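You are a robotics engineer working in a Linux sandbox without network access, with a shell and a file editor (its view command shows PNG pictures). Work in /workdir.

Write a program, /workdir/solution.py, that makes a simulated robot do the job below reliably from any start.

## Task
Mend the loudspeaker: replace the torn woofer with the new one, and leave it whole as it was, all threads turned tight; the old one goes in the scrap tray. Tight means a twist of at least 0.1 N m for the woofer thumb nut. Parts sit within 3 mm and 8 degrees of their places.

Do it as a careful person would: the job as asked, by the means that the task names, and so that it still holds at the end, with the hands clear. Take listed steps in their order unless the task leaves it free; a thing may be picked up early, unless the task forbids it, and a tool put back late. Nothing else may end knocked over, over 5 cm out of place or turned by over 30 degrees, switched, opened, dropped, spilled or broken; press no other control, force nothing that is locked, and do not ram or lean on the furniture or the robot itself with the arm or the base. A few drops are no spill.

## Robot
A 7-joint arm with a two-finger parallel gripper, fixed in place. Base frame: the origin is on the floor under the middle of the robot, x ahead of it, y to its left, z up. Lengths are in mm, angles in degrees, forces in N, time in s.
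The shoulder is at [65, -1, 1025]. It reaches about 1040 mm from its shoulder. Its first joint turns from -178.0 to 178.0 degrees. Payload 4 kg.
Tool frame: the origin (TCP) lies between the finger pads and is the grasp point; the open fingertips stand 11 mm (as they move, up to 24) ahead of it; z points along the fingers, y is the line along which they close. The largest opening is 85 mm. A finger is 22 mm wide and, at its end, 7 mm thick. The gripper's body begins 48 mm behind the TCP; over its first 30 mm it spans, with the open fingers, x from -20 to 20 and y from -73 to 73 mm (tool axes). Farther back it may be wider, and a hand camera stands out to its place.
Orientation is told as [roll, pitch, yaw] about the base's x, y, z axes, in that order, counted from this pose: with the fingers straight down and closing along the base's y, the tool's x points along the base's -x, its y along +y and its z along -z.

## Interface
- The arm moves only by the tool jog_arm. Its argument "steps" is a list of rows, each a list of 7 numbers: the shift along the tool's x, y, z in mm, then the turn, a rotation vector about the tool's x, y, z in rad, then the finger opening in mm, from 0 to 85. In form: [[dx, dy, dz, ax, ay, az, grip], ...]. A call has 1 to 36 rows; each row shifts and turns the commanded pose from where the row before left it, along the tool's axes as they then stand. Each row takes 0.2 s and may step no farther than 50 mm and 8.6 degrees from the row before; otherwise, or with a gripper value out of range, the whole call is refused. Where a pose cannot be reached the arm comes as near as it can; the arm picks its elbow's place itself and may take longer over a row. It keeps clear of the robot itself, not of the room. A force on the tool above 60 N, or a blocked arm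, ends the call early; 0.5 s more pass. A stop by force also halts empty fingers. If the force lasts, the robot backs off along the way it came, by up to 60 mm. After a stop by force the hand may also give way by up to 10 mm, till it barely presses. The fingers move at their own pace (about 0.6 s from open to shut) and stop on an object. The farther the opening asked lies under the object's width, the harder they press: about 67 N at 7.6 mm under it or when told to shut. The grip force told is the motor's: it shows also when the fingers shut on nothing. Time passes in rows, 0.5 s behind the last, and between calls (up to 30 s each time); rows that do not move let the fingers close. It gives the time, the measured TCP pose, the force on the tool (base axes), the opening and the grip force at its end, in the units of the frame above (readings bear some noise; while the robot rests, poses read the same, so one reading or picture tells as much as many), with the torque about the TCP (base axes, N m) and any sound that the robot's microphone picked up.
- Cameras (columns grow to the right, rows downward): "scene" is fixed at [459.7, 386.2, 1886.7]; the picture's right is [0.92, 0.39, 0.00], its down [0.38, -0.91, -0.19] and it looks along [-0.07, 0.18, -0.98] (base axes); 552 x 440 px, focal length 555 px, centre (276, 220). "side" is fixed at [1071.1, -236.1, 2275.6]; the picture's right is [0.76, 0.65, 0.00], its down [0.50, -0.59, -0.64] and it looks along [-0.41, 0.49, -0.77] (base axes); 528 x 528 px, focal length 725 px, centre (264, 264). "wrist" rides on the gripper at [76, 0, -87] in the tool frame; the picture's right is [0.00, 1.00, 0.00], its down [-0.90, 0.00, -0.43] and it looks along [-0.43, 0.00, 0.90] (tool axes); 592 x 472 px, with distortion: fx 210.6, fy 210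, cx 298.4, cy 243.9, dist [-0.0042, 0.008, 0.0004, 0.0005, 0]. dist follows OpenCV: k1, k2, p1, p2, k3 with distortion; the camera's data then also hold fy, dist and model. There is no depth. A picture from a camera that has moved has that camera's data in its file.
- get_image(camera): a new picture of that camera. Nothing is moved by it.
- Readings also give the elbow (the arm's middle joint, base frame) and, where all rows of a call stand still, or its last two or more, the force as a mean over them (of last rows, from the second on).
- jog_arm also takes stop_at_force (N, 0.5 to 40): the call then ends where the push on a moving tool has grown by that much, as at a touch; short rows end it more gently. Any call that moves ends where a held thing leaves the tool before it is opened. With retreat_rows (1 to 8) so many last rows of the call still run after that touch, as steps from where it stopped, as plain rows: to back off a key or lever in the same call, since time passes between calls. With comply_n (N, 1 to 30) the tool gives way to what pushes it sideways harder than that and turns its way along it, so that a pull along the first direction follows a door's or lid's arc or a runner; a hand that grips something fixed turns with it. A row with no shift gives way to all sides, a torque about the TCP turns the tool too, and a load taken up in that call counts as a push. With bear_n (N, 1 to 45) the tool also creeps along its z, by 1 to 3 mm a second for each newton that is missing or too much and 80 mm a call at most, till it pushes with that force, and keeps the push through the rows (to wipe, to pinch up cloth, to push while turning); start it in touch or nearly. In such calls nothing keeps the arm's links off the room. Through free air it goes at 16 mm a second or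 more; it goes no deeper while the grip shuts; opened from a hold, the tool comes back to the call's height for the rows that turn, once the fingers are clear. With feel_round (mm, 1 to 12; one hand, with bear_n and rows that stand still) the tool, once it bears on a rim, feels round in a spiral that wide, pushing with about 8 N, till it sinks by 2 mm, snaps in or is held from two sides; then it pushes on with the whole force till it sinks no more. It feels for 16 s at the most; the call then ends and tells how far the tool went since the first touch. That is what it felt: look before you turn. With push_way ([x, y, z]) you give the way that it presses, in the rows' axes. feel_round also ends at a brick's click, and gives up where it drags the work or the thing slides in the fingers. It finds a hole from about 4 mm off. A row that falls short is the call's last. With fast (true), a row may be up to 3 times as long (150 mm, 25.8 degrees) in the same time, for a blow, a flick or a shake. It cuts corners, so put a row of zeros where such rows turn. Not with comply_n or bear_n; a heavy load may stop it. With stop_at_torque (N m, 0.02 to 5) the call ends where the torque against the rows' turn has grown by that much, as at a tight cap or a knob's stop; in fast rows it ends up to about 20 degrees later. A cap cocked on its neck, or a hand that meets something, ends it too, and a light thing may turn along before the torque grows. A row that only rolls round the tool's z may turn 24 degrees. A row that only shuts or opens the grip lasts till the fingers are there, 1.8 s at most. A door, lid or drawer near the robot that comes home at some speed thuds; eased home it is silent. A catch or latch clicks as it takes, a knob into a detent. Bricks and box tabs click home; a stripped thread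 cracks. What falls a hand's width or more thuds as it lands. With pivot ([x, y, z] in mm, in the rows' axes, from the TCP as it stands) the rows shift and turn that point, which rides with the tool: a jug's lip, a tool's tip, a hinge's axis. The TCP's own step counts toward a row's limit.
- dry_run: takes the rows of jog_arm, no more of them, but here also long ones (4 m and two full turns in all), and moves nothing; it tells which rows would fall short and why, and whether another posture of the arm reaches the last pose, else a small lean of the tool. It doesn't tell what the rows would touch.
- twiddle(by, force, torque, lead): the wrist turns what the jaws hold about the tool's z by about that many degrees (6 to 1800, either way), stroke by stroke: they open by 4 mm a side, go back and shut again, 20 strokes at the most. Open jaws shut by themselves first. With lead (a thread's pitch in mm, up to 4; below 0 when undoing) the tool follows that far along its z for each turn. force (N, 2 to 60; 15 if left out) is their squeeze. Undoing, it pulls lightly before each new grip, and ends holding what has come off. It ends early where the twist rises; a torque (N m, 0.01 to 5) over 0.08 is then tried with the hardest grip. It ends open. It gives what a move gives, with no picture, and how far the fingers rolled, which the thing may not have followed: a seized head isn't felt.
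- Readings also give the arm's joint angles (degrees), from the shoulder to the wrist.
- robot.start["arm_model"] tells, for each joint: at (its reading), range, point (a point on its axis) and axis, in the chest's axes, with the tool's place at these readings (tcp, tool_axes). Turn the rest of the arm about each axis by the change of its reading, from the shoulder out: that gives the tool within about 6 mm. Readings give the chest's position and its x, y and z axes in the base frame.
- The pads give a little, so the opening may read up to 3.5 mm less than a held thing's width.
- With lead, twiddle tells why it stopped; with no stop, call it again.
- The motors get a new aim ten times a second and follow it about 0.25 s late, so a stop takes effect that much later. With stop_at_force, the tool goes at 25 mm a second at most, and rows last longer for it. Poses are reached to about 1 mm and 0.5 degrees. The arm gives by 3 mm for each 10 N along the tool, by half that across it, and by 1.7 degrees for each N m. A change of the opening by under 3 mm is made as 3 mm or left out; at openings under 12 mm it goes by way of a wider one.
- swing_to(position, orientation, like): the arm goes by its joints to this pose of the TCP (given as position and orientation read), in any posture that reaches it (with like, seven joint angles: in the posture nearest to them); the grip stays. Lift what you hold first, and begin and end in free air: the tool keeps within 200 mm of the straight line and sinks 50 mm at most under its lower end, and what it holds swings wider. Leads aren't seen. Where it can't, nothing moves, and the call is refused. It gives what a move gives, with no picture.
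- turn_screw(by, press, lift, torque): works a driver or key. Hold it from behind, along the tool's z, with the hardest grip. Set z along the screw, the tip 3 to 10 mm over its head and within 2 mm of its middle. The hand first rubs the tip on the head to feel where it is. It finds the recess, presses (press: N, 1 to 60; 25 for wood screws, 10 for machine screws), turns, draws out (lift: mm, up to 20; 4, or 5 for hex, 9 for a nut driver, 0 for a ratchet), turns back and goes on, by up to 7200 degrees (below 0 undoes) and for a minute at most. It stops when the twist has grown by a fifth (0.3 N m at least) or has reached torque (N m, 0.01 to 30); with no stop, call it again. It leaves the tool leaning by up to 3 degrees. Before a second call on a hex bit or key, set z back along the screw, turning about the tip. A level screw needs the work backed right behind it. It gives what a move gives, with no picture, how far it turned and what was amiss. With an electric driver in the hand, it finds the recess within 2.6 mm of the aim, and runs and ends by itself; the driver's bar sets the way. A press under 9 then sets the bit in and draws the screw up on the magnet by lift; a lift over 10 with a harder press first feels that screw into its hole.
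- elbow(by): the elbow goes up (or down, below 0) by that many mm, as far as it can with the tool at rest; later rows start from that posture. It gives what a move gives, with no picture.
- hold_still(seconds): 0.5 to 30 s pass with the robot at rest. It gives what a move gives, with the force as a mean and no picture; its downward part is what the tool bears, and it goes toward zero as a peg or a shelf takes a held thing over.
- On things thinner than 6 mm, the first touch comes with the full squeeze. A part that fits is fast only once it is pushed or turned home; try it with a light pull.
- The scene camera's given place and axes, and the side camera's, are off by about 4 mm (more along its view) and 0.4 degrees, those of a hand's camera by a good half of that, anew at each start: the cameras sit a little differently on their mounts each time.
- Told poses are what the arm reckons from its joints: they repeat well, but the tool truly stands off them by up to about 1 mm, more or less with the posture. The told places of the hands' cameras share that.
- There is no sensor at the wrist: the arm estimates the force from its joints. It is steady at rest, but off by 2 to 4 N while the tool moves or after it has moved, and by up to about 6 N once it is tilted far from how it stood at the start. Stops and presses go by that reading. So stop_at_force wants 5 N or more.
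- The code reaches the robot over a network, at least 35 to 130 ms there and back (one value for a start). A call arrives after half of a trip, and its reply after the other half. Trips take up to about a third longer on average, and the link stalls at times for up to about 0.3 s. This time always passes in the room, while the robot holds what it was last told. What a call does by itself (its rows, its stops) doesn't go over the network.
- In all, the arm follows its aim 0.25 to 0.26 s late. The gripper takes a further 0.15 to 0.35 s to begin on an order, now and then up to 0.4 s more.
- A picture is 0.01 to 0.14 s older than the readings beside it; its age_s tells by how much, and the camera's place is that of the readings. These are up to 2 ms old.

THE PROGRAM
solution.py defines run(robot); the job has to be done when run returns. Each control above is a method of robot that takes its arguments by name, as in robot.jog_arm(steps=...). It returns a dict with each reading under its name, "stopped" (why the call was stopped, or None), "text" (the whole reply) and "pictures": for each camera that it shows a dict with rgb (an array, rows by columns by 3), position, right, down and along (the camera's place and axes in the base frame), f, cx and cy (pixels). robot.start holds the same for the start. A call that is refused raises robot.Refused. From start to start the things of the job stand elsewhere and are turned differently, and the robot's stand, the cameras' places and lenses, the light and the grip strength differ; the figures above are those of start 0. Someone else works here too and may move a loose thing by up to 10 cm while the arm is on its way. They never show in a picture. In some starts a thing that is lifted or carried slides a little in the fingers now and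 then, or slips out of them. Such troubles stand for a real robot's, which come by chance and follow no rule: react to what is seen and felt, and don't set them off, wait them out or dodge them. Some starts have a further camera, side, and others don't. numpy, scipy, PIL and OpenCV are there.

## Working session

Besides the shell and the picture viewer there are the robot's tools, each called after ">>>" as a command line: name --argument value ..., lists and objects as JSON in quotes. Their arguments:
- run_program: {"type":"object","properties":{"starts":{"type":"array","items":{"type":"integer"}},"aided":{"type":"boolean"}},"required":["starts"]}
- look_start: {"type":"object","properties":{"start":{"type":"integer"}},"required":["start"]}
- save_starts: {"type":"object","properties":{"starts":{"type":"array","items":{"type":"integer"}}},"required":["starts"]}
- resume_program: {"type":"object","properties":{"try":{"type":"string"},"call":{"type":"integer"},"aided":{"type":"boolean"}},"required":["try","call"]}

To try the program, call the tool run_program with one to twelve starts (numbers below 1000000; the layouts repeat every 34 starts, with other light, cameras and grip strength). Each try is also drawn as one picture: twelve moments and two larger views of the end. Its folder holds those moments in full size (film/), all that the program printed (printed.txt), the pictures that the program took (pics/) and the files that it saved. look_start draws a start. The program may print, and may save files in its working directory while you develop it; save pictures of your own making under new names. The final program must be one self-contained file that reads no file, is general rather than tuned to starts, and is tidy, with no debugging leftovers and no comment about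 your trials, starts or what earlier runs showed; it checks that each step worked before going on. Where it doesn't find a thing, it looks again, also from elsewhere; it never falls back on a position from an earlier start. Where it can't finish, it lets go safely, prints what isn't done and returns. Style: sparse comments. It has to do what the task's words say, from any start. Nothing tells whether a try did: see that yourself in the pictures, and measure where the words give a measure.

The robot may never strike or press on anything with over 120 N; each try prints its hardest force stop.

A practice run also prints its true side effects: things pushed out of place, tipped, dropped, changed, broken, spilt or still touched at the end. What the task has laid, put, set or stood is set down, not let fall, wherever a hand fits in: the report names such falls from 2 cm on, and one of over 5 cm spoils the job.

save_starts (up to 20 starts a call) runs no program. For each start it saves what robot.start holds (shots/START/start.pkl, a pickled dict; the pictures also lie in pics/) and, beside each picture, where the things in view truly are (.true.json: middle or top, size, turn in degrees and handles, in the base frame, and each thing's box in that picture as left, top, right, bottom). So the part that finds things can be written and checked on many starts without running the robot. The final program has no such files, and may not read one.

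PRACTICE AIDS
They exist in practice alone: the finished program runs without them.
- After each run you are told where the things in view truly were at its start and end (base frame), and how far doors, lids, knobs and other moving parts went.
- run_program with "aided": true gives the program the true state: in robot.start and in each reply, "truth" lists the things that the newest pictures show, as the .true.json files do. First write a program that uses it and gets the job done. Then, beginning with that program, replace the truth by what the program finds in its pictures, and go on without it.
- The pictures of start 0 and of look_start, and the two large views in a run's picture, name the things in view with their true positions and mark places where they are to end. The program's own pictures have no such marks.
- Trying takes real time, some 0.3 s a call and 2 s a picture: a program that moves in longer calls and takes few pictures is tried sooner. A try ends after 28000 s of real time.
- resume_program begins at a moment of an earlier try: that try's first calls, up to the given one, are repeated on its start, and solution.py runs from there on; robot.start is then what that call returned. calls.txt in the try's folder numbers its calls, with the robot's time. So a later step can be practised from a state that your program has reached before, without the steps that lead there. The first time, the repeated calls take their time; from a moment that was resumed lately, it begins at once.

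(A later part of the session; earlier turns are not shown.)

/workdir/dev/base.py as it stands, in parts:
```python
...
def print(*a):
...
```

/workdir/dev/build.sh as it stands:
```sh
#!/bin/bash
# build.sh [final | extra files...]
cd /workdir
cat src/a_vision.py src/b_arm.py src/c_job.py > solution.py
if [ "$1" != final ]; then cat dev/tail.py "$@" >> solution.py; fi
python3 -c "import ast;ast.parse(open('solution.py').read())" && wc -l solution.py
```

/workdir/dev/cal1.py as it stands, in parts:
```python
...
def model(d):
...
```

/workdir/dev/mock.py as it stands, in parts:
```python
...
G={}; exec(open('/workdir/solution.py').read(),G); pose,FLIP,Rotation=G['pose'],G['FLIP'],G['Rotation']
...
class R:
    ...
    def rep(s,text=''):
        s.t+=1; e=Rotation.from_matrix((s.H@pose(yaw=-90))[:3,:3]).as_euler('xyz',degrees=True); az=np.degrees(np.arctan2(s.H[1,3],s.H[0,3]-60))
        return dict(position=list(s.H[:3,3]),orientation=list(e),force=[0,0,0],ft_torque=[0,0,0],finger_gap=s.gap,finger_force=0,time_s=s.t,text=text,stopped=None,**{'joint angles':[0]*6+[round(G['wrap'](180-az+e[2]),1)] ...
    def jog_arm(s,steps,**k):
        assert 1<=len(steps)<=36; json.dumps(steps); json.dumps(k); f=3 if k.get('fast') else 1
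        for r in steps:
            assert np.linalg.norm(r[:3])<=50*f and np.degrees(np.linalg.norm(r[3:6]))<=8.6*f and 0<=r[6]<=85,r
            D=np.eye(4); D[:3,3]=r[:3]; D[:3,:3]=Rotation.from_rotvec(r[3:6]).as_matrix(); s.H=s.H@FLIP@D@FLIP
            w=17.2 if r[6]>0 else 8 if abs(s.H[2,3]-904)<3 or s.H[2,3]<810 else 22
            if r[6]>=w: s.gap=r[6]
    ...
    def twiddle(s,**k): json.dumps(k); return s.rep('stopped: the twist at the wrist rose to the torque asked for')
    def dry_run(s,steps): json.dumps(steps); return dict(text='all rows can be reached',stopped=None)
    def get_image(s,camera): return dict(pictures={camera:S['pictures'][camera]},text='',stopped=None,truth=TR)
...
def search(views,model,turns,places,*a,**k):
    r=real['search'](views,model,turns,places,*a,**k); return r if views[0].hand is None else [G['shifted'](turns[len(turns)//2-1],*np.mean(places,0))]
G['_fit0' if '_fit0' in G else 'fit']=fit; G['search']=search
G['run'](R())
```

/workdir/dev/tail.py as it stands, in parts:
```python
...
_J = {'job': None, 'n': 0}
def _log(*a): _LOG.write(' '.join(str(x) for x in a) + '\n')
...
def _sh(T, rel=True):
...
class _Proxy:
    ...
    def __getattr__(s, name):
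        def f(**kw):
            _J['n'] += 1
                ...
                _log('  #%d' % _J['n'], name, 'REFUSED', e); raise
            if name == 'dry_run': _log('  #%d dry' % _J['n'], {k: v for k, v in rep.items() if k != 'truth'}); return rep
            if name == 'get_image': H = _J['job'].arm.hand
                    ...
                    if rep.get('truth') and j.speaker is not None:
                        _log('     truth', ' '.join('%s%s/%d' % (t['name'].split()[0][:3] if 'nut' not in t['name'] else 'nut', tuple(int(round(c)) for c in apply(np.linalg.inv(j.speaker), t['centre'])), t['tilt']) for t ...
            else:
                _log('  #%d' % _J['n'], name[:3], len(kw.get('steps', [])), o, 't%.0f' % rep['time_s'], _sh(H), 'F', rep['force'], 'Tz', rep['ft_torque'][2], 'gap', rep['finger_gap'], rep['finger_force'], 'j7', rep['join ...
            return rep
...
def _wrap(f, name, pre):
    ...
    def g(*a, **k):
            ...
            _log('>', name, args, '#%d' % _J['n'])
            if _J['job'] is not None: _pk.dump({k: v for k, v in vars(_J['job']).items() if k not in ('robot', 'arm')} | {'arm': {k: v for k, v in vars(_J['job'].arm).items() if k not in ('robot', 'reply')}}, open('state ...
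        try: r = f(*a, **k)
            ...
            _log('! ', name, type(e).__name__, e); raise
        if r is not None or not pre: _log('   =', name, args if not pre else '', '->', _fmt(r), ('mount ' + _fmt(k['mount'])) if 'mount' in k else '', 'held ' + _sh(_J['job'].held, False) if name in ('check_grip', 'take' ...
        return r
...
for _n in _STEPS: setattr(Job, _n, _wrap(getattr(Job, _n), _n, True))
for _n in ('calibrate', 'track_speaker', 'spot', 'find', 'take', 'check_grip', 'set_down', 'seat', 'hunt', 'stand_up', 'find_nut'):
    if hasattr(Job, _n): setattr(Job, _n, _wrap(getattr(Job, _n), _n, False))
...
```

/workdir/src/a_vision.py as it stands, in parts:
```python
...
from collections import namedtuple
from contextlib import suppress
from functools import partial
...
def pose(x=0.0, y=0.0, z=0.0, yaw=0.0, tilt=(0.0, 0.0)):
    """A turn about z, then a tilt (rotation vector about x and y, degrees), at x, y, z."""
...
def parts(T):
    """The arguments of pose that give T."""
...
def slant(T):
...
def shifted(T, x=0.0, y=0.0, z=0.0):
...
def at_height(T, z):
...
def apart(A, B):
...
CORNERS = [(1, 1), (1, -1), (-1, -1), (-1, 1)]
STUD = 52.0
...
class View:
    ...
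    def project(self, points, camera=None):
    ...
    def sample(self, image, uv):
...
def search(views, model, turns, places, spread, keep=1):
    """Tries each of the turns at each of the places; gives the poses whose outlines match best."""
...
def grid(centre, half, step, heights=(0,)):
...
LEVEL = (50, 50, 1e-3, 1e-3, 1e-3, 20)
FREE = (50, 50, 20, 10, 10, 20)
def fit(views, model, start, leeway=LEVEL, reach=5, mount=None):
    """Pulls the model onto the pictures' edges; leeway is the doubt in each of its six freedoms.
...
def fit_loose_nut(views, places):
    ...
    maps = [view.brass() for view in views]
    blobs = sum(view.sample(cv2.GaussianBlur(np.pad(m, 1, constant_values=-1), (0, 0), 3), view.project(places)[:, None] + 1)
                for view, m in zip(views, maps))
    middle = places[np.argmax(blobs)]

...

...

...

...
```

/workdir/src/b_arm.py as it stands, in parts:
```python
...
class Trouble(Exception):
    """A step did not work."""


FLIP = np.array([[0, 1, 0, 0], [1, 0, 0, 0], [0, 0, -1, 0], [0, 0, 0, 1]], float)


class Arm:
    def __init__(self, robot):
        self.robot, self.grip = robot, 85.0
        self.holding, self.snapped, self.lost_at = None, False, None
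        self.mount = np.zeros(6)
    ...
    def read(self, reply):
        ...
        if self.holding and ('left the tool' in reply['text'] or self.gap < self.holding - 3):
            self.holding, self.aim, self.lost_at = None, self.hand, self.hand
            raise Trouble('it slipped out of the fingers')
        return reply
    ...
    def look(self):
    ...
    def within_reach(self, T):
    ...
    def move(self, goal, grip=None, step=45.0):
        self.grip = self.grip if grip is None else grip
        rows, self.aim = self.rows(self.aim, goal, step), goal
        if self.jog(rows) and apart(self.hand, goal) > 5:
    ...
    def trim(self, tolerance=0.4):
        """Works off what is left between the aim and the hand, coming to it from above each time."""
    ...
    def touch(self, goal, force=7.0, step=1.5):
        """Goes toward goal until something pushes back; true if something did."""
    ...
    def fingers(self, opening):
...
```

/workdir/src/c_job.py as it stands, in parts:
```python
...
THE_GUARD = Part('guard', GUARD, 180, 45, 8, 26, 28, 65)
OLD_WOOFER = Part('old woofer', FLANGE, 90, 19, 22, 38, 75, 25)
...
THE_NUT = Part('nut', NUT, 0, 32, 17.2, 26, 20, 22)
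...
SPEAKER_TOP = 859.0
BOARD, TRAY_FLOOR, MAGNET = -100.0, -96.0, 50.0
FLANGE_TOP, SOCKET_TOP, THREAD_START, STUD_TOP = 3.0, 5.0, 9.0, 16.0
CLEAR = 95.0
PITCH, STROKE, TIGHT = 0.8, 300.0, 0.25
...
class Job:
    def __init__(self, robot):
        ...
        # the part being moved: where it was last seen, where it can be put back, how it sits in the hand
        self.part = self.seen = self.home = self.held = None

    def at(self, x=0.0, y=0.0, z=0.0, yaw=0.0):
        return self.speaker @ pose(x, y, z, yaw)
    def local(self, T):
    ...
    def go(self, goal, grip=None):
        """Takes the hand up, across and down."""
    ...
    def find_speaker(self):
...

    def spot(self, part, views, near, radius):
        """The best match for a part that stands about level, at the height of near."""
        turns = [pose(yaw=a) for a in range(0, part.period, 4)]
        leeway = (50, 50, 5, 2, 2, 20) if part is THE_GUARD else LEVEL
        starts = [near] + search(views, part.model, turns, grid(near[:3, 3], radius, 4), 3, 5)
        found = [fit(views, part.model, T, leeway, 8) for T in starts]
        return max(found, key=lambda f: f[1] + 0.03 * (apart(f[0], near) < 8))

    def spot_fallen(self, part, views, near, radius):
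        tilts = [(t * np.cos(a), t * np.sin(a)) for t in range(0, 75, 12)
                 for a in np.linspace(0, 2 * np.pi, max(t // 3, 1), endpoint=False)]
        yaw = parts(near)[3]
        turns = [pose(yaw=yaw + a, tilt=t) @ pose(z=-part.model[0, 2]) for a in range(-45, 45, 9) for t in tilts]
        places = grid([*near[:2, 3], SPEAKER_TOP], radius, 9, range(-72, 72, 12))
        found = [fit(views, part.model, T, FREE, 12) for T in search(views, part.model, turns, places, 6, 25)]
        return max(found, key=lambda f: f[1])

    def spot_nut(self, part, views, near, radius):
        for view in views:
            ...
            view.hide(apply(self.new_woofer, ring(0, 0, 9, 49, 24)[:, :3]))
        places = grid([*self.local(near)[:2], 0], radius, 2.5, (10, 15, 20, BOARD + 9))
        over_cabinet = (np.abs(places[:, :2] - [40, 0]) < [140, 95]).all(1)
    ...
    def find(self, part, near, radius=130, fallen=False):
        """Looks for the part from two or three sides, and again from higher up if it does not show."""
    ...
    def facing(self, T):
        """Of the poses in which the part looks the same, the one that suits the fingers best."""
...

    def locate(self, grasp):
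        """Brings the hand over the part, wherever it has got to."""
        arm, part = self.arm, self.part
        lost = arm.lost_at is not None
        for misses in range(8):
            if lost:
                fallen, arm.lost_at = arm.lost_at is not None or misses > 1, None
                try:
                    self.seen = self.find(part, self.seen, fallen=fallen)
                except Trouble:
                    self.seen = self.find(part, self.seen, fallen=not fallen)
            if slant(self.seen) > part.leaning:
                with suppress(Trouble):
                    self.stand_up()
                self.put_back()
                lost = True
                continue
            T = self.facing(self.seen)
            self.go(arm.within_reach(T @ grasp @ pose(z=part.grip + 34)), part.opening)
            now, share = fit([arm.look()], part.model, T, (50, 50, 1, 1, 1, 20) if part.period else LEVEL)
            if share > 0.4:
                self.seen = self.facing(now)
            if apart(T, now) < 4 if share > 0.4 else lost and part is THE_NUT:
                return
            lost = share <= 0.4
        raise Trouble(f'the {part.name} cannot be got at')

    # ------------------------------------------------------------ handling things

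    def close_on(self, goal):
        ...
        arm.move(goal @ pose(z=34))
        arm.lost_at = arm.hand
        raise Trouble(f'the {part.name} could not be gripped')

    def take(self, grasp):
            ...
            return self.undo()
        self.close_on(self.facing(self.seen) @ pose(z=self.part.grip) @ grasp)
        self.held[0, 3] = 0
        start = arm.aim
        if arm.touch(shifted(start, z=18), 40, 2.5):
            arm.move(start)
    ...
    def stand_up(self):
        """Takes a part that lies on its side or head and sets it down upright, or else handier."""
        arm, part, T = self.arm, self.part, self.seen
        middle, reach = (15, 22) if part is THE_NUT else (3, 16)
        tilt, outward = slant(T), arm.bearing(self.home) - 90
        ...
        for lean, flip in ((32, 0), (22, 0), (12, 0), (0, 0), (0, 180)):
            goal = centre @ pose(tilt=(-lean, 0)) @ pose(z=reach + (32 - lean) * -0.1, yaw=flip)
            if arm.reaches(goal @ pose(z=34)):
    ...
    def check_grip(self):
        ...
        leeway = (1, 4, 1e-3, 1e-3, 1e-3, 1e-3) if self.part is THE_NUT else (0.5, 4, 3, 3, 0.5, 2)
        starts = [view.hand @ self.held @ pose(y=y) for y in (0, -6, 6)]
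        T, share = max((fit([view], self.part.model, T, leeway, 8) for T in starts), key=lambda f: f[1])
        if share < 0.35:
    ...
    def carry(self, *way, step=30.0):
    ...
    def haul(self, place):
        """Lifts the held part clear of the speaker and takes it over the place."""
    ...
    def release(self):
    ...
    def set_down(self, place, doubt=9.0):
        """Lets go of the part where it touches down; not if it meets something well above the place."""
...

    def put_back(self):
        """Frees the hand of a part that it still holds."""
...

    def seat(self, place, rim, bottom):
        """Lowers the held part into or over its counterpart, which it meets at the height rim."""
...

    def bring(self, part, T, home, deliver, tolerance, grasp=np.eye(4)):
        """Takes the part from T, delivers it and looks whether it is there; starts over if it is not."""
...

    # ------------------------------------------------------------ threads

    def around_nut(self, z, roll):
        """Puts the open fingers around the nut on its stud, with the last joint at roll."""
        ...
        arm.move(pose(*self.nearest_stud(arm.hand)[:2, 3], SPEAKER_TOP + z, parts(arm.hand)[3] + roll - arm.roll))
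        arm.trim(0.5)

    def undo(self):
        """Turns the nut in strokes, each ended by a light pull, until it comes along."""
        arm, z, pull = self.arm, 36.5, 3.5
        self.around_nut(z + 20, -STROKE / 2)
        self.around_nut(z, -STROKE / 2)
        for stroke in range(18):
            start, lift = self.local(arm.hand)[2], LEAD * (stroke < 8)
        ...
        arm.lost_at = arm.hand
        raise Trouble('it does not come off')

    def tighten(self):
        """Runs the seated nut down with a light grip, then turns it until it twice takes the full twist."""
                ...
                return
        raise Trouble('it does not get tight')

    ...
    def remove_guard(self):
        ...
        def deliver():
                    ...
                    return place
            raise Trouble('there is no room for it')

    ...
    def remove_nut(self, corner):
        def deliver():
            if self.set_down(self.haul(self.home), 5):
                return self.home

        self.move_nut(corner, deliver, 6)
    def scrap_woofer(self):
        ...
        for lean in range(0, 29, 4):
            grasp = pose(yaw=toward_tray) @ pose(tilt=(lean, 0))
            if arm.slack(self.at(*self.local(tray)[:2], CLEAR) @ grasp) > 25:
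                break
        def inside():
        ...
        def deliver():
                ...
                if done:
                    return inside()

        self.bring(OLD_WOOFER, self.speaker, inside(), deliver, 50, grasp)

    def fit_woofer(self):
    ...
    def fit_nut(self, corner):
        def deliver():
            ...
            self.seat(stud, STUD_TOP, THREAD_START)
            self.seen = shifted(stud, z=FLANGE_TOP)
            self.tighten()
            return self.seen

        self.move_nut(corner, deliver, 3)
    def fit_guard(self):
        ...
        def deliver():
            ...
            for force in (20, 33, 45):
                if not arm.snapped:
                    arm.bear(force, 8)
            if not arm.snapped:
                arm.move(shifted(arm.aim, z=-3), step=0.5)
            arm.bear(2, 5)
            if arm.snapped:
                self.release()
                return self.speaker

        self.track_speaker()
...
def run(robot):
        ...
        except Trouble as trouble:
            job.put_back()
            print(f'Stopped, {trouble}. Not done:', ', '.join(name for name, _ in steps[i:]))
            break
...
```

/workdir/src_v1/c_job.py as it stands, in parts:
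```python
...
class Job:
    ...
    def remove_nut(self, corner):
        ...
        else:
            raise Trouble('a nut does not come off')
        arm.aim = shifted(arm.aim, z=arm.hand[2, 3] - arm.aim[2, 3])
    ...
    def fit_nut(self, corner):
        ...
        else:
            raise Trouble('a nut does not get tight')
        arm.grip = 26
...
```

```bash
cd /workdir && python3 - <<'E'
def rep(a,b):
    global s
    assert a in s, a
    s=s.replace(a,b)
def cut(a,b,new):
    global s
    i=s.index(a); j=s.index(b,i); s=s[:i]+new+s[j:]
p='src/b_arm.py'; s=open(p).read()
rep('''    """A step did not work."""

''','''    """A step did not work."""


class Dropped(Trouble):
    """What the fingers held is gone."""

''')
rep("self.holding, self.snapped, self.lost_at = None, False, None","self.holding, self.snapped = None, False")
rep("""            self.holding, self.aim, self.lost_at = None, self.hand, self.hand
            raise Trouble(""","""            self.holding, self.aim = None, self.hand
            raise Dropped(""")
rep("""        self.grip = self.grip if grip is None else grip
        rows, self.aim""","""        if grip in (None, self.grip) and np.allclose(goal, self.aim, atol=1e-3):
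            return
        self.grip = self.grip if grip is None else grip
        rows, self.aim""")
open(p,'w').write(s)

p='src/a_vision.py'; s=open(p).read()
rep("import suppress","import contextmanager, suppress")
cut("    blobs = sum(","    middle = places","""    blobs = sum(view.sample(cv2.GaussianBlur(m, (0, 0), 4.5), view.project(places)[None, :32000])
                for view, m in zip(views, maps))
""")
rep("view.project(places)[None, :32000])","view.project(places)[None])")
open(p,'w').write(s)

p='src/c_job.py'; s=open(p).read()
rep("""        self.part = self.seen = self.home = self.held = None
""","""        self.part = self.seen = self.home = self.held = None
        self.trouble = None
""")
cut("    def spot(self","    def spot_nut",'''    def spot(self, part, views, near, radius):
        """The best match for a part that stands about level, at the height of near."""
        turns = [pose(yaw=a) for a in range(0, part.period, 4)]
        leeway = (50, 50, 5, 2, 2, 20) if part is THE_GUARD else LEVEL
        starts = [near] + search(views, part.model, turns, grid(near[:3, 3], radius, 4), 3, 5)
        found = [fit(views, part.model, T, leeway, 8) for T in starts]
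        return max(found, key=lambda f: f[1] + 0.03 * (apart(f[0], near) < 8))

    def spot_fallen(self, part, views, near, radius):
        tilts = [(t * np.cos(a), t * np.sin(a)) for t in range(0, 75, 12)
                 for a in np.linspace(0, 2 * np.pi, max(t // 3, 1), endpoint=False)]
        turns = [pose(yaw=parts(near)[3] + a, tilt=t) @ pose(z=-part.model[0, 2])
                 for a in range(-45, 45, 9) for t in tilts]
        places = grid([*near[:2, 3], SPEAKER_TOP], radius, 9, range(-72, 72, 12))
        found = [fit(views, part.model, T, FREE, 12) for T in search(views, part.model, turns, places, 6, 25)]
        return max(found + [self.spot(part, views, near, radius)], key=lambda f: f[1])

''')
rep("grid([*self.local(near)[:2], 0], radius, 2.5, (10, 15, 20, BOARD + 9))","grid([*self.local(near)[:2], 0], radius, 3, (10, 18, BOARD + 9))")
cut("    def locate(self","    # ------------------------------------------------------------ handling",'''    def locate(self, grasp):
        """Brings the hand over the part, wherever it has got to."""
        arm, part = self.arm, self.part
        lost = fallen = self.trouble is not None
        for _ in range(8):
            if lost:
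                try:
                    self.seen = self.find(part, self.seen, fallen=fallen)
                except Trouble:
                    self.seen = self.find(part, self.seen, fallen=True)
            if slant(self.seen) > part.leaning:
                with self.attempt():
                    self.stand_up()
                lost = fallen = True
                continue
            T = self.facing(self.seen)
            self.go(arm.within_reach(T @ grasp @ pose(z=34)), part.opening)
            now, share = fit([arm.look()], part.model, T)
            if share > 0.4:
                self.seen, lost = now, False
                if apart(T, now) < 4:
                    return
            elif lost:
                return
            else:
                lost = True
        raise Trouble(f'the {part.name} cannot be got at')

''')
rep("        arm.lost_at = arm.hand\n        raise Trouble(f'the {part.name} could not","        raise Trouble(f'the {part.name} could not")
rep("        arm.lost_at = arm.hand\n","")
rep("self.facing(self.seen) @ pose(z=self.part.grip) @ grasp)\n","self.seen @ grasp)\n")
rep("        self.close_on(self.seen @ grasp)\n","        self.seen = self.facing(self.seen)\n        self.close_on(self.seen @ grasp)\n")
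rep("shifted(start, z=18), 40","shifted(start, z=20), 40")
rep("pose(z=reach + (32 - lean) * -0.1, yaw=flip)","pose(z=reach + lean / 10, yaw=flip)")
rep("(15, 22) if part is THE_NUT else (3, 16)","(15, 19) if part is THE_NUT else (PLUG, 15)")
rep("BOARD, TRAY_FLOOR, MAGNET = -100.0, -96.0, 50.0","BOARD, TRAY_FLOOR, MAGNET, PLUG = -100.0, -96.0, 50.0, 3.0")
rep("""        starts = [view.hand @ self.held @ pose(y=y) for y in (0, -6, 6)]
""","""        shifts = [(0, 0), (0, -6), (0, 6)] + [(-38, 0), (38, 0)] * (self.part is THE_GUARD)
        starts = [view.hand @ self.held @ pose(*shift) for shift in shifts]
""")
cut("    def put_back","    def seat",'''    @contextmanager
    def attempt(self):
        """Notes what goes wrong within it, and leaves the hand empty."""
        self.trouble = None
        try:
            yield
        except Trouble as trouble:
            self.trouble = trouble
            if isinstance(trouble, Dropped):
                self.seen = self.arm.hand @ self.held
        if self.arm.holding:
            self.put_back()

    def put_back(self):
        arm = self.arm
        with suppress(Trouble):
            self.set_down(self.haul(self.home))
        self.seen = arm.hand @ self.held
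        with suppress(Trouble):
            if arm.holding:
                arm.touch(shifted(arm.aim, z=-200), 10, 5)
                self.release()

''')
cut("    def bring","    # ------------------------------------------------------------ threads",'''    def bring(self, part, T, home, deliver, tolerance, grasp=None):
        """Takes the part from T, delivers it and looks whether it is there; starts over if it is not."""
        self.part, self.seen, self.home, self.trouble = part, T, home, None
        grasp = pose(z=part.grip) if grasp is None else grasp
        self.locate(grasp)
        for _ in range(7):
            with self.attempt():
                self.take(grasp)
                place = deliver()
            cause = self.trouble
            self.locate(grasp)
            if cause is None and apart(self.seen, place) < tolerance:
                return self.seen
        raise Trouble(cause or f'the {part.name} does not stay in place')

''')
rep("""            if self.set_down(self.haul(self.home), 5):
                return self.home
""","""            if not self.set_down(self.haul(self.home), 5):
                raise Trouble('there is no room for a nut')
            return self.home
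""")
rep("grasp = pose(yaw=toward_tray) @ pose(tilt=(lean, 0))","grasp = pose(z=PLUG, yaw=toward_tray) @ pose(tilt=(lean, 0)) @ pose(z=OLD_WOOFER.grip - PLUG)")
rep("self.local(tray)[:2], CLEAR) @ grasp) > 25","self.local(tray)[:2], OLD_WOOFER.lift) @ grasp) > 25")
rep("""                    return inside()

""","""                    return inside()
            raise Trouble('there is no room in the tray')

""")
rep("""            if arm.snapped:
                self.release()
                return self.speaker
""","""            if not arm.snapped:
                raise Trouble('the guard does not snap in')
            self.release()
            return self.speaker
""")
rep("            job.put_back()\n","")
rep("raise Trouble('it does not come off')","raise Trouble('a nut does not come off')")
rep("raise Trouble('it does not get tight')","raise Trouble('a nut does not get tight')")
rep("raise Trouble('there is no room for it')","raise Trouble('there is no room for the guard')")
rep("""        self.around_nut(z + 20, -STROKE / 2)
        self.around_nut(z, -STROKE / 2)
""","""        self.around_nut(z + 20, -STROKE / 2, 2)
        self.around_nut(z, -STROKE / 2)
""")
rep("def around_nut(self, z, roll):","def around_nut(self, z, roll, tolerance=0.6):")
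rep("        arm.trim(0.5)\n\n    def undo","        arm.trim(tolerance)\n\n    def undo")
open(p,'w').write(s)

p='dev/tail.py'; s=open(p).read()
rep("'j7', rep['joint angles'][6],","'j7', rep['joint angles'][6], 'ez%d' % rep['elbow'][2],")
rep("for _n in ('calibrate', 'track_speaker', 'spot', 'find', 'take', 'check_grip', 'set_down', 'seat', 'hunt', 'stand_up', 'find_nut'):","for _n in ('calibrate', 'track_speaker', 'spot', 'spot_fallen', 'spot_nut', 'find', 'take', 'check_grip', 'set_down', 'seat', 'stand_up', 'locate', 'undo', 'tighten', 'put_back', 'bring'):")
rep("if name in ('check_grip', 'take') else '')","if name in ('check_grip', 'take') else 'seen ' + _sh(_J['job'].seen) if name == 'locate' else '')")
rep("_log('  #%d dry' % _J['n'], {k: v for k, v in rep.items() if k != 'truth'})","_log('  #%d dry' % _J['n'], rep['text'][:200].replace('\\n', ' '))")
rep("if 'centre' in t and 'tilt' in t and 'board' not in t['name'])","if 'centre' in t and 'tilt' in t and any(w in t['name'] for w in ('woofer', 'guard', 'tray')))")
rep("if k not in ('robot', 'arm')} |","if k not in ('robot', 'arm', 'part', 'trouble')} |")
open(p,'w').write(s)
E
cat > dev/x2.py <<'E'


# experiment: injected drops
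_rng = np.random.default_rng(int(np.random.SeedSequence().entropy % 1000000))
_haul0 = Job.haul
_ARM = {'on': False}
def _haul(self, place):
    if not _ARM['on']: return _haul0(self, place)
    _ARM['on'] = False
    arm = self.arm; T = arm.aim @ self.held; top = SPEAKER_TOP + self.part.lift
    self.carry(at_height(T, top)); A = at_height(T, top); f = _rng.uniform(*_ARM['f']); B = at_height(_ARM.get('to', place), top)
    a = _rng.uniform(0, 6.28); t = _rng.uniform(*_ARM['tilt'])
    self.carry(pose(*(A[:3, 3] * (1 - f) + B[:3, 3] * f + [0, 0, t / 8]), parts(A)[3], (t * np.cos(a), t * np.sin(a))))
    _log('INJECT', self.part.name, _sh(arm.hand @ self.held))
    arm.holding = None; arm.fingers(self.part.opening + 6); raise Dropped('injected')
Job.haul = _haul
def _run0(robot):
    job = Job(robot); job.find_speaker()
    _ARM.update(on=True, f=(0.1, 1.0), tilt=(0, 5))
    job.remove_guard()
    c = CORNERS[_rng.integers(4)]
    job.remove_nut(c)
    for i in range(5):
        _ARM.update(on=True, f=(0, 1.0), tilt=(25, 40), to=job.at(STUD * c[0], STUD * c[1]))
        job.remove_nut(c)
    job.fit_nut(c)
    print('done')
E
sed -i 's/return dict(position=list/return dict(elbow=[0,0,0],position=list/; s/all rows can be reached/every row is in reach/' dev/mock.py
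python3 - <<'E'
s=open('/workdir/dev/mock.py').read()
s=s.replace("w=17.2 if r[6]>0 else 8 if abs(s.H[2,3]-904)<3 or s.H[2,3]<810 else 22","w=G['_J']['job'].part.width if G['_J']['job'].part else 0")
s=s.replace("G['run'](R())","r0=G['fit_loose_nut']\ndef fl(v,p):\n    r0(v,p); j=G['_J']['job']; k=len(G.setdefault('_k',[])); G['_k'].append(0); return G['at_height'](pose(*j.seen[:3,3],tilt=[(80,0),(180,0),(0,0)][k%3]),859),.9\nG['fit_loose_nut']=fl\nG['run'](R())")
s=s.replace("[G['shifted'](turns[len(turns)//2-1],*np.mean(places,0))]","[G['shifted'](turns[1 if len(turns)==4 else 0],*np.mean(places,0))]")
open('/workdir/dev/mock.py','w').write(s)
E
dev/build.sh && time timeout 550 python3 dev/mock.py 2>&1 | tail -8; grep -c . /tmp/mock/log.txt; grep '^!' /tmp/mock/log.txt | sort | uniq -c
```

```text
1068 solution.py
Stopped, the nut does not stay in place. Not done: undoing nut 1, undoing nut 2, undoing nut 3, undoing nut 4, scrapping the old woofer, fitting the new woofer, tightening nut 1, tightening nut 2, tightening nut 3, tightening nut 4, fitting the guard
234
      1 !  bring Trouble the nut does not stay in place
      1 !  remove_nut Trouble the nut does not stay in place
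real	0m5.591s
user	0m5.651s
sys	0m0.334s
```

```bash
cd /workdir && sed -n '/> remove_nut/,$p' /tmp/mock/log.txt | cut -c1-130 | sed 's/F \[0, 0, 0\] Tz 0//' | sed -n '8,36p'
```

```text
  #60 jog 2  t48 (-52.0 -52.0 95.0 y-0.0 t-0.0,-0.0)  gap 26.0 0 j7 12.0 ez0 ['']
  #61 jog 1  t49 (-52.0 -52.0 69.0 y-0.0 t-0.0,-0.0)  gap 26.0 0 j7 12.0 ez0 ['']
  #62 hol 0 seconds=0.50 t50 (-52.0 -52.0 69.0 y-0.0 t-0.0,-0.0)  gap 26.0 0 j7 12.0 ez0 ['']
  #63 PIC wrist
     truth new(-232,15,-69)/0 nut(-53,-58,13)/0 nut(-53,46,13)/0 nut(51,-58,13)/0 nut(51,46,13)/0 spe(-1,-6,19)/0 tor(-1,-6,-19)/0
     fit 1 views 36 (-52.0 -52.0 3.0 y-0.0 t-0.0,0.0) q0.90 
   = locate (-226.3 -590.7 -827.0 y-0.1 t-0.0,0.0) -> None  seen (-52.0 -52.0 3.0 y-0.0 t-0.0,0.0)
  #64 jog 1  t51 (-52.0 -52.0 69.0 y-0.0 t-0.0,-0.0)  gap 25.0 0 j7 12.0 ez0 ['']
  #65 jog 20  t52 (-52.0 -52.0 56.5 y-162.0 t-0.0,-0.0)  gap 25.0 0 j7 -150.0 ez0 ['']
  #66 jog 2  t53 (-52.0 -52.0 56.5 y-162.0 t-0.0,-0.0)  gap 25.0 0 j7 -150.0 ez0 ['']
  #67 jog 1  t54 (-52.0 -52.0 56.5 y-162.0 t-0.0,-0.0)  gap 25.0 0 j7 -150.0 ez0 ['']
  #68 jog 1  t55 (-52.0 -52.0 36.5 y-162.0 t-0.0,-0.0)  gap 25.0 0 j7 -150.0 ez0 ['']
  #69 jog 2  t56 (-52.0 -52.0 36.5 y-162.0 t-0.0,-0.0)  gap 25.0 0 j7 -150.0 ez0 ['']
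  #70 jog 14 fast=True t57 (-52.0 -52.0 40.7 y138.0 t-0.0,-0.0)  gap 17.2 0 j7 150.0 ez0 ['']
   = undo  -> None  
   = take (-226.3 -590.7 -827.0 y-0.1 t-0.0,0.0) -> None  held (0.0 0.0 -28.2 y0.0 t-0.0,0.0)
  #71 jog 1  t58 (-52.0 -52.0 48.2 y138.0 t-0.0,-0.0)  gap 17.2 0 j7 150.0 ez0 ['']
  #72 jog 3  t59 (-79.0 -42.0 48.2 y138.0 t-0.0,-0.0)  gap 17.2 0 j7 147.0 ez0 ['']
  #73 jog 4 stop_at_force=12 t60 (-79.0 -42.0 33.2 y138.0 t-0.0,-0.0)  gap 17.2 0 j7 147.0 ez0 ['']
  #74 jog 10 stop_at_force=7.00 t61 (-79.0 -42.0 19.2 y138.0 t-0.0,-0.0)  gap 17.2 0 j7 147.0 ez0 ['']
  #75 jog 1  t62 (-79.0 -42.0 19.2 y138.0 t-0.0,-0.0)  gap 26.0 0 j7 147.0 ez0 ['']
  #76 jog 1  t63 (-79.0 -42.0 53.2 y138.0 t-0.0,-0.0)  gap 26.0 0 j7 147.0 ez0 ['']
   = set_down (-79.0 -42.0 0.0 y138.0 t-0.0,0.0) 5 -> True  
  #77 jog 9  t64 (-79.0 -42.0 57.0 y69.7 t-0.0,-0.0)  gap 26.0 0 j7 78.7 ez0 ['']
  #78 hol 0 seconds=0.50 t65 (-79.0 -42.0 57.0 y69.7 t-0.0,-0.0)  gap 26.0 0 j7 78.7 ez0 ['']
  #79 PIC wrist
     truth new(-232,15,-69)/0 nut(-53,-58,13)/0 nut(-53,46,13)/0 nut(51,-58,13)/0 nut(51,46,13)/0 spe(-1,-6,19)/0 tor(-1,-6,-19)/0
     fit 1 views 36 (-79.0 -42.0 -9.0 y69.7 t-0.0,0.0) q0.90 
   = locate (-226.3 -590.7 -827.0 y-0.1 t-0.0,0.0) -> None  seen (-79.0 -42.0 -9.0 y69.7 t-0.0,0.0)
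```

```bash
cd /workdir && python3 - <<'E'
def rep(a,b):
    global s
    assert a in s, a
    s=s.replace(a,b)
p='src/c_job.py'; s=open(p).read()
rep("                place = deliver()\n","                self.seen = place = deliver()\n")
rep("""            self.seen = shifted(stud, z=FLANGE_TOP)
            self.tighten()
            return self.seen
""","""            self.tighten()
            return shifted(stud, z=FLANGE_TOP)
""")
open(p,'w').write(s)
E
dev/build.sh && time timeout 550 python3 dev/mock.py 2>&1 | tail -8; grep '^!' /tmp/mock/log.txt | sort | uniq -c; dev/build.sh dev/x2.py && time timeout 550 python3 dev/mock.py 2>&1 | tail -8;  grep '^!' /tmp/mock/log.txt | sort | uniq -c
```

```text
1067 solution.py
The loudspeaker is mended.
1094 solution.py
done
real	0m7.323s
user	0m7.506s
sys	0m0.428s

real	0m33.748s
user	0m33.876s
sys	0m0.573s
```

>>> run_program --starts '[3,11,20,21,5,13]' --aided true

```text
start 3: the program ran to its end; ended at 734 s after 457 calls; force stops 5, the hardest at 72 N; side effects: spk cabinet is still touched; picture: runs/015_start3/film.png
truly, at the start (base frame, mm): new woofer middle [90.0, 561.0, 790.0], turned 9.0 degrees; woofer thumb nut middle [223.0, 433.0, 872.0], turned 0.0 degrees; woofer thumb nut middle [223.0, 537.0, 872.0], turned 0.0 degrees; woofer thumb nut middle [327.0, 433.0, 872.0], turned 0.0 degrees; woofer thumb nut middle [327.0, 537.0, 872.0], turned 0.0 degrees; speaker guard middle [275.0, 485.0, 878.0], turned 0.0 degrees; torn woofer middle [275.0, 485.0, 840.0], turned 0.0 degrees; scrap tray top [580.0, 500.0, 763.0], turned 0.0 degrees; loudspeaker middle [315.0, 485.0, 816.0], turned 0.0 degrees; repair board middle [290.0, 465.0, 754.0], turned 0.0 degrees
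truly, at the end (base frame, mm): new woofer middle [90.0, 561.0, 790.0], turned 9.0 degrees; woofer thumb nut middle [223.0, 537.0, 872.0], turned 0.0 degrees; woofer thumb nut middle [327.0, 433.0, 872.0], turned 0.0 degrees; woofer thumb nut middle [327.0, 537.0, 872.0], turned 0.0 degrees; speaker guard middle [-115.0, 431.0, 774.0], turned -1.0 degrees; torn woofer middle [275.0, 485.0, 840.0], turned 0.0 degrees; scrap tray top [580.0, 500.0, 763.0], turned 0.0 degrees; repair board middle [290.0, 465.0, 754.0], turned 0.0 degrees; loudspeaker middle [315.0, 485.0, 816.0], turned 0.0 degrees; pencil middle [75.0, 690.0, 753.0], turned 0.0 degrees; pencil middle [51.0, 690.0, 753.0], turned 0.0 degrees; pencil middle [27.0, 690.0, 753.0], turned 0.0 degrees; pencil middle [3.0, 690.0, 753.0], turned 0.0 degrees; label cassette middle [-70.0, 670.0, 774.0], turned 0.0 degrees; scrap tray middle [580.0, 500.0, 771.0], turned 0.0 degrees
truly, parts that move: heavy stapler lever turns from 0 (shut) to 32 (open) degrees: -0 at the start, -0 to -0 on the way, -0 at the end; label printer print key slides from 0 (shut) to 3 (open) mm: -0 at the start, -0 to -0 on the way, -0 at the end; postal scale tare key slides from 0 (shut) to 3 (open) mm: -0 at the start, -0 to -0 on the way, -0 at the end; postal scale power key slides from 0 (shut) to 3 (open) mm: -0 at the start, -0 to -0 on the way, -0 at the end
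_nut(corner, deliver, 6)
    ~~~~~~~~~~~~~^^^^^^^^^^^^^^^^^^^^
  File "solution.py", line 894, in move_nut
    T = self.bring(THE_NUT, T, self.at(79 * corner[0], 42 * corner[1]), deliver, tolerance)
  File "solution.py", line 1045, in g
    try: r = f(*a, **k)
             ~^^^^^^^^^
  File "solution.py", line 816, in bring
    self.locate(grasp)
    ~~~~~~~~~~~^^^^^^^
  File "solution.py", line 1045, in g
    try: r = f(*a, **k)
             ~^^^^^^^^^
  File "solution.py", line 663, in locate
    raise Trouble(f'the {part.name} cannot be got at')
<run_path>.Trouble: the nut cannot be got at

start 11: the program ran to its end; ended at 339 s after 166 calls; force stops 0; side effects: none; picture: runs/015_start11/film.png
truly, at the start (base frame, mm): new woofer middle [409.0, 509.0, 790.0], turned 90.0 degrees; woofer thumb nut middle [499.0, 325.0, 872.0], turned -45.0 degrees; woofer thumb nut middle [573.0, 399.0, 872.0], turned -45.0 degrees; woofer thumb nut middle [573.0, 252.0, 872.0], turned -45.0 degrees; woofer thumb nut middle [646.0, 325.0, 872.0], turned -45.0 degrees; speaker guard middle [573.0, 325.0, 878.0], turned -45.0 degrees; torn woofer middle [573.0, 325.0, 840.0], turned -45.0 degrees; scrap tray top [799.0, 120.0, 763.0], turned -45.0 degrees
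truly, at the end (base frame, mm): new woofer middle [407.0, 508.0, 790.0], turned 95.0 degrees; woofer thumb nut middle [499.0, 325.0, 872.0], turned -45.0 degrees; woofer thumb nut middle [573.0, 399.0, 872.0], turned -45.0 degrees; woofer thumb nut middle [573.0, 252.0, 872.0], turned -45.0 degrees; woofer thumb nut middle [646.0, 325.0, 872.0], turned -45.0 degrees; speaker guard middle [436.0, 460.0, 805.0], turned -41.0 degrees; torn woofer middle [573.0, 325.0, 840.0], turned -45.0 degrees; scrap tray top [799.0, 120.0, 763.0], turned -45.0 degrees; repair board middle [569.0, 301.0, 754.0], turned -45.0 degrees; loudspeaker middle [601.0, 297.0, 816.0], turned -45.0 degrees; pencil middle [576.0, 612.0, 753.0], turned -45.0 degrees; pencil middle [559.0, 629.0, 753.0], turned -45.0 degrees; pencil middle [542.0, 646.0, 753.0], turned -45.0 degrees; pencil middle [525.0, 663.0, 753.0], turned -45.0 degrees; label cassette middle [459.0, 700.0, 774.0], turned -45.0 degrees; label printer print key middle [614.0, 819.0, 836.0], slid to -0.0 (shut 0.0, open 3.0)
truly, parts that move: heavy stapler lever turns from 0 (shut) to 32 (open) degrees: -0 at the start, -0 to -0 on the way, -0 at the end; label printer print key slides from 0 (shut) to 3 (open) mm: -0 at the start, -0 to -0 on the way, -0 at the end; postal scale tare key slides from 0 (shut) to 3 (open) mm: -0 at the start, -0 to -0 on the way, -0 at the end
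()
    ~~~~~~~~~~~~~~~~^^
  File "solution.py", line 1045, in g
    try: r = f(*a, **k)
             ~^^^^^^^^^
  File "solution.py", line 887, in remove_guard
    self.guard = self.bring(THE_GUARD, self.speaker, self.at(x, -55, BOARD - 4.5), deliver, 60)
                 ~~~~~~~~~~^^^^^^^^^^^^^^^^^^^^^^^^^^^^^^^^^^^^^^^^^^^^^^^^^^^^^^^^^^^^^^^^^^^^
  File "solution.py", line 1045, in g
    try: r = f(*a, **k)
             ~^^^^^^^^^
  File "solution.py", line 819, in bring
    raise Trouble(cause or f'the {part.name} does not stay in place')
<run_path>.Trouble: the guard could not be gripped

start 20: the program ran to its end; ended at 354 s after 168 calls; force stops 0; side effects: none; picture: runs/015_start20/film.png
truly, at the start (base frame, mm): new woofer middle [27.0, 548.0, 790.0], turned 38.0 degrees; woofer thumb nut middle [223.0, 483.0, 872.0], turned 0.0 degrees; woofer thumb nut middle [223.0, 587.0, 872.0], turned 0.0 degrees; woofer thumb nut middle [327.0, 483.0, 872.0], turned 0.0 degrees; woofer thumb nut middle [327.0, 587.0, 872.0], turned 0.0 degrees; speaker guard middle [275.0, 535.0, 878.0], turned 0.0 degrees; torn woofer middle [275.0, 535.0, 840.0], turned 0.0 degrees; scrap tray top [580.0, 550.0, 763.0], turned 0.0 degrees
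truly, at the end (base frame, mm): new woofer middle [27.0, 547.0, 790.0], turned 43.0 degrees; woofer thumb nut middle [223.0, 483.0, 872.0], turned 0.0 degrees; woofer thumb nut middle [223.0, 587.0, 872.0], turned 0.0 degrees; woofer thumb nut middle [327.0, 483.0, 872.0], turned 0.0 degrees; woofer thumb nut middle [327.0, 587.0, 872.0], turned 0.0 degrees; speaker guard middle [82.0, 527.0, 805.0], turned 5.0 degrees; torn woofer middle [275.0, 535.0, 840.0], turned 0.0 degrees; scrap tray top [580.0, 550.0, 763.0], turned 0.0 degrees; repair board middle [290.0, 515.0, 754.0], turned 0.0 degrees; loudspeaker middle [315.0, 535.0, 816.0], turned 0.0 degrees; pencil middle [75.0, 740.0, 753.0], turned 0.0 degrees; pencil middle [51.0, 740.0, 753.0], turned 0.0 degrees; pencil middle [27.0, 740.0, 753.0], turned 0.0 degrees; pencil middle [3.0, 740.0, 753.0], turned 0.0 degrees; label cassette middle [-70.0, 720.0, 774.0], turned 0.0 degrees; postal scale tare key middle [-202.0, 795.0, 776.0], slid to -0.0 (shut 0.0, open 3.0)
truly, parts that move: heavy stapler lever turns from 0 (shut) to 32 (open) degrees: -0 at the start, -0 to -0 on the way, -0 at the end; label printer print key slides from 0 (shut) to 3 (open) mm: -0 at the start, -0 to -0 on the way, -0 at the end; postal scale tare key slides from 0 (shut) to 3 (open) mm: -0 at the start, -0 to -0 on the way, -0 at the end
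()
    ~~~~~~~~~~~~~~~~^^
  File "solution.py", line 1045, in g
    try: r = f(*a, **k)
             ~^^^^^^^^^
  File "solution.py", line 887, in remove_guard
    self.guard = self.bring(THE_GUARD, self.speaker, self.at(x, -55, BOARD - 4.5), deliver, 60)
                 ~~~~~~~~~~^^^^^^^^^^^^^^^^^^^^^^^^^^^^^^^^^^^^^^^^^^^^^^^^^^^^^^^^^^^^^^^^^^^^
  File "solution.py", line 1045, in g
    try: r = f(*a, **k)
             ~^^^^^^^^^
  File "solution.py", line 819, in bring
    raise Trouble(cause or f'the {part.name} does not stay in place')
<run_path>.Trouble: the guard could not be gripped

start 21: the program ran to its end; ended at 746 s after 428 calls; force stops 1, the hardest at 60 N; side effects: none; picture: runs/015_start21/film.png
truly, at the start (base frame, mm): new woofer middle [365.0, 424.0, 790.0], turned -71.0 degrees; woofer thumb nut middle [499.0, 325.0, 872.0], turned -45.0 degrees; woofer thumb nut middle [573.0, 399.0, 872.0], turned -45.0 degrees; woofer thumb nut middle [573.0, 252.0, 872.0], turned -45.0 degrees; woofer thumb nut middle [646.0, 325.0, 872.0], turned -45.0 degrees; speaker guard middle [573.0, 325.0, 878.0], turned -45.0 degrees; torn woofer middle [573.0, 325.0, 840.0], turned -45.0 degrees; scrap tray top [799.0, 120.0, 763.0], turned -45.0 degrees
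truly, at the end (base frame, mm): new woofer middle [365.0, 424.0, 790.0], turned -71.0 degrees; woofer thumb nut middle [499.0, 325.0, 872.0], turned -45.0 degrees; woofer thumb nut middle [475.0, 318.0, 868.0], turned 9.0 degrees; woofer thumb nut middle [573.0, 252.0, 872.0], turned -45.0 degrees; woofer thumb nut middle [646.0, 325.0, 872.0], turned -45.0 degrees; speaker guard middle [241.0, 578.0, 774.0], turned -45.0 degrees; torn woofer middle [573.0, 325.0, 840.0], turned -45.0 degrees; scrap tray top [799.0, 120.0, 763.0], turned -45.0 degrees; loudspeaker middle [601.0, 297.0, 816.0], turned -45.0 degrees; repair board middle [569.0, 301.0, 754.0], turned -45.0 degrees; pencil middle [576.0, 612.0, 753.0], turned -45.0 degrees; pencil middle [559.0, 629.0, 753.0], turned -45.0 degrees; pencil middle [542.0, 646.0, 753.0], turned -45.0 degrees; pencil middle [525.0, 663.0, 753.0], turned -45.0 degrees; label cassette middle [459.0, 700.0, 774.0], turned -45.0 degrees; scrap tray middle [799.0, 120.0, 771.0], turned -45.0 degrees
truly, parts that move: heavy stapler lever turns from 0 (shut) to 32 (open) degrees: -0 at the start, -0 to -0 on the way, -0 at the end; label printer print key slides from 0 (shut) to 3 (open) mm: -0 at the start, -0 to -0 on the way, -0 at the end; postal scale tare key slides from 0 (shut) to 3 (open) mm: -0 at the start, -0 to -0 on the way, -0 at the end; postal scale power key slides from 0 (shut) to 3 (open) mm: -0 at the start, -0 to -0 on the way, -0 at the end
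tion.py", line 537, in view_from
    self.go(arm.within_reach(self.at(x, y, z, yaw) @ pose(y=-back)), None if arm.holding else 85)
    ~~~~~~~^^^^^^^^^^^^^^^^^^^^^^^^^^^^^^^^^^^^^^^^^^^^^^^^^^^^^^^^^^^^^^^^^^^^^^^^^^^^^^^^^^^^^^
  File "solution.py", line 529, in go
    arm.rise(top)
    ~~~~~~~~^^^^^
  File "solution.py", line 440, in rise
    self.move(self.within_reach(at_height(self.aim, z)))
    ~~~~~~~~~^^^^^^^^^^^^^^^^^^^^^^^^^^^^^^^^^^^^^^^^^^^
  File "solution.py", line 436, in move
    raise Trouble('the arm was stopped on its way')
<run_path>.Trouble: the arm was stopped on its way

start 5: the program ran to its end; ended at 865 s after 576 calls; force stops 0; side effects: none; picture: runs/015_start5/film.png
truly, at the start (base frame, mm): new woofer middle [288.0, 409.0, 790.0], turned -151.0 degrees; woofer thumb nut middle [393.0, 219.0, 872.0], turned -45.0 degrees; woofer thumb nut middle [467.0, 293.0, 872.0], turned -45.0 degrees; woofer thumb nut middle [467.0, 146.0, 872.0], turned -45.0 degrees; woofer thumb nut middle [540.0, 219.0, 872.0], turned -45.0 degrees; speaker guard middle [467.0, 219.0, 878.0], turned -45.0 degrees; torn woofer middle [467.0, 219.0, 840.0], turned -45.0 degrees; scrap tray top [693.0, 14.0, 763.0], turned -45.0 degrees; loudspeaker middle [495.0, 191.0, 816.0], turned -45.0 degrees; repair board middle [463.0, 195.0, 754.0], turned -45.0 degrees
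truly, at the end (base frame, mm): new woofer middle [288.0, 409.0, 790.0], turned -151.0 degrees; woofer thumb nut middle [393.0, 219.0, 872.0], turned -45.0 degrees; woofer thumb nut middle [467.0, 293.0, 872.0], turned -45.0 degrees; woofer thumb nut middle [488.0, 146.0, 869.0], turned 21.0 degrees; woofer thumb nut middle [540.0, 219.0, 872.0], turned -45.0 degrees; speaker guard middle [105.0, 503.0, 774.0], turned -45.0 degrees; torn woofer middle [467.0, 219.0, 840.0], turned -45.0 degrees; scrap tray top [693.0, 14.0, 763.0], turned -45.0 degrees; loudspeaker middle [495.0, 191.0, 816.0], turned -45.0 degrees; repair board middle [463.0, 194.0, 754.0], turned -45.0 degrees; scrap tray middle [693.0, 14.0, 771.0], turned -45.0 degrees; pencil middle [470.0, 506.0, 753.0], turned -45.0 degrees; pencil middle [453.0, 523.0, 753.0], turned -45.0 degrees; speaker leaflet middle [851.0, 109.0, 893.0], turned -45.0 degrees; pencil middle [436.0, 540.0, 753.0], turned -45.0 degrees; pencil middle [419.0, 557.0, 753.0], turned -45.0 degrees
truly, parts that move: heavy stapler lever turns from 0 (shut) to 32 (open) degrees: -0 at the start, -0 to -0 on the way, -0 at the end; label printer print key slides from 0 (shut) to 3 (open) mm: -0 at the start, -0 to -0 on the way, -0 at the end; postal scale pan slides from 0 (shut) to 12 (open) mm: 0.5 at the start, 0.5 to 0.5 on the way, 0.5 at the end
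_nut(corner, deliver, 6)
    ~~~~~~~~~~~~~^^^^^^^^^^^^^^^^^^^^
  File "solution.py", line 894, in move_nut
    T = self.bring(THE_NUT, T, self.at(79 * corner[0], 42 * corner[1]), deliver, tolerance)
  File "solution.py", line 1045, in g
    try: r = f(*a, **k)
             ~^^^^^^^^^
  File "solution.py", line 816, in bring
    self.locate(grasp)
    ~~~~~~~~~~~^^^^^^^
  File "solution.py", line 1045, in g
    try: r = f(*a, **k)
             ~^^^^^^^^^
  File "solution.py", line 663, in locate
    raise Trouble(f'the {part.name} cannot be got at')
<run_path>.Trouble: the nut cannot be got at

start 13: the program ran to its end; ended at 298 s after 143 calls; force stops 0; side effects: none; picture: runs/015_start13/film.png
truly, at the start (base frame, mm): new woofer middle [73.0, 662.0, 790.0], turned -74.0 degrees; woofer thumb nut middle [223.0, 533.0, 872.0], turned 0.0 degrees; woofer thumb nut middle [223.0, 637.0, 872.0], turned 0.0 degrees; woofer thumb nut middle [327.0, 533.0, 872.0], turned 0.0 degrees; woofer thumb nut middle [327.0, 637.0, 872.0], turned 0.0 degrees; speaker guard middle [275.0, 585.0, 878.0], turned 0.0 degrees; torn woofer middle [275.0, 585.0, 840.0], turned 0.0 degrees; scrap tray top [580.0, 600.0, 763.0], turned 0.0 degrees
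truly, at the end (base frame, mm): new woofer middle [73.0, 662.0, 790.0], turned -74.0 degrees; woofer thumb nut middle [223.0, 533.0, 872.0], turned 0.0 degrees; woofer thumb nut middle [201.0, 528.0, 868.0], turned -21.0 degrees; woofer thumb nut middle [327.0, 533.0, 872.0], turned 0.0 degrees; woofer thumb nut middle [327.0, 637.0, 872.0], turned 0.0 degrees; speaker guard middle [-116.0, 533.0, 774.0], turned 0.0 degrees; torn woofer middle [275.0, 585.0, 840.0], turned 0.0 degrees; scrap tray top [580.0, 600.0, 763.0], turned 0.0 degrees; loudspeaker middle [315.0, 585.0, 816.0], turned 0.0 degrees; repair board middle [290.0, 565.0, 754.0], turned 0.0 degrees; pencil middle [75.0, 790.0, 753.0], turned 0.0 degrees; pencil middle [51.0, 790.0, 753.0], turned 0.0 degrees; pencil middle [27.0, 790.0, 753.0], turned 0.0 degrees; pencil middle [3.0, 790.0, 753.0], turned 0.0 degrees; label cassette middle [-70.0, 770.0, 774.0], turned 0.0 degrees; scrap tray middle [580.0, 600.0, 771.0], turned 0.0 degrees
truly, parts that move: heavy stapler lever turns from 0 (shut) to 32 (open) degrees: -0 at the start, -0 to -0 on the way, -0 at the end
tion.py", line 537, in view_from
    self.go(arm.within_reach(self.at(x, y, z, yaw) @ pose(y=-back)), None if arm.holding else 85)
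    ~~~~~~~^^^^^^^^^^^^^^^^^^^^^^^^^^^^^^^^^^^^^^^^^^^^^^^^^^^^^^^^^^^^^^^^^^^^^^^^^^^^^^^^^^^^^^
  File "solution.py", line 529, in go
    arm.rise(top)
    ~~~~~~~~^^^^^
  File "solution.py", line 440, in rise
    self.move(self.within_reach(at_height(self.aim, z)))
    ~~~~~~~~~^^^^^^^^^^^^^^^^^^^^^^^^^^^^^^^^^^^^^^^^^^^
  File "solution.py", line 436, in move
    raise Trouble('the arm was stopped on its way')
<run_path>.Trouble: the arm was stopped on its way
```

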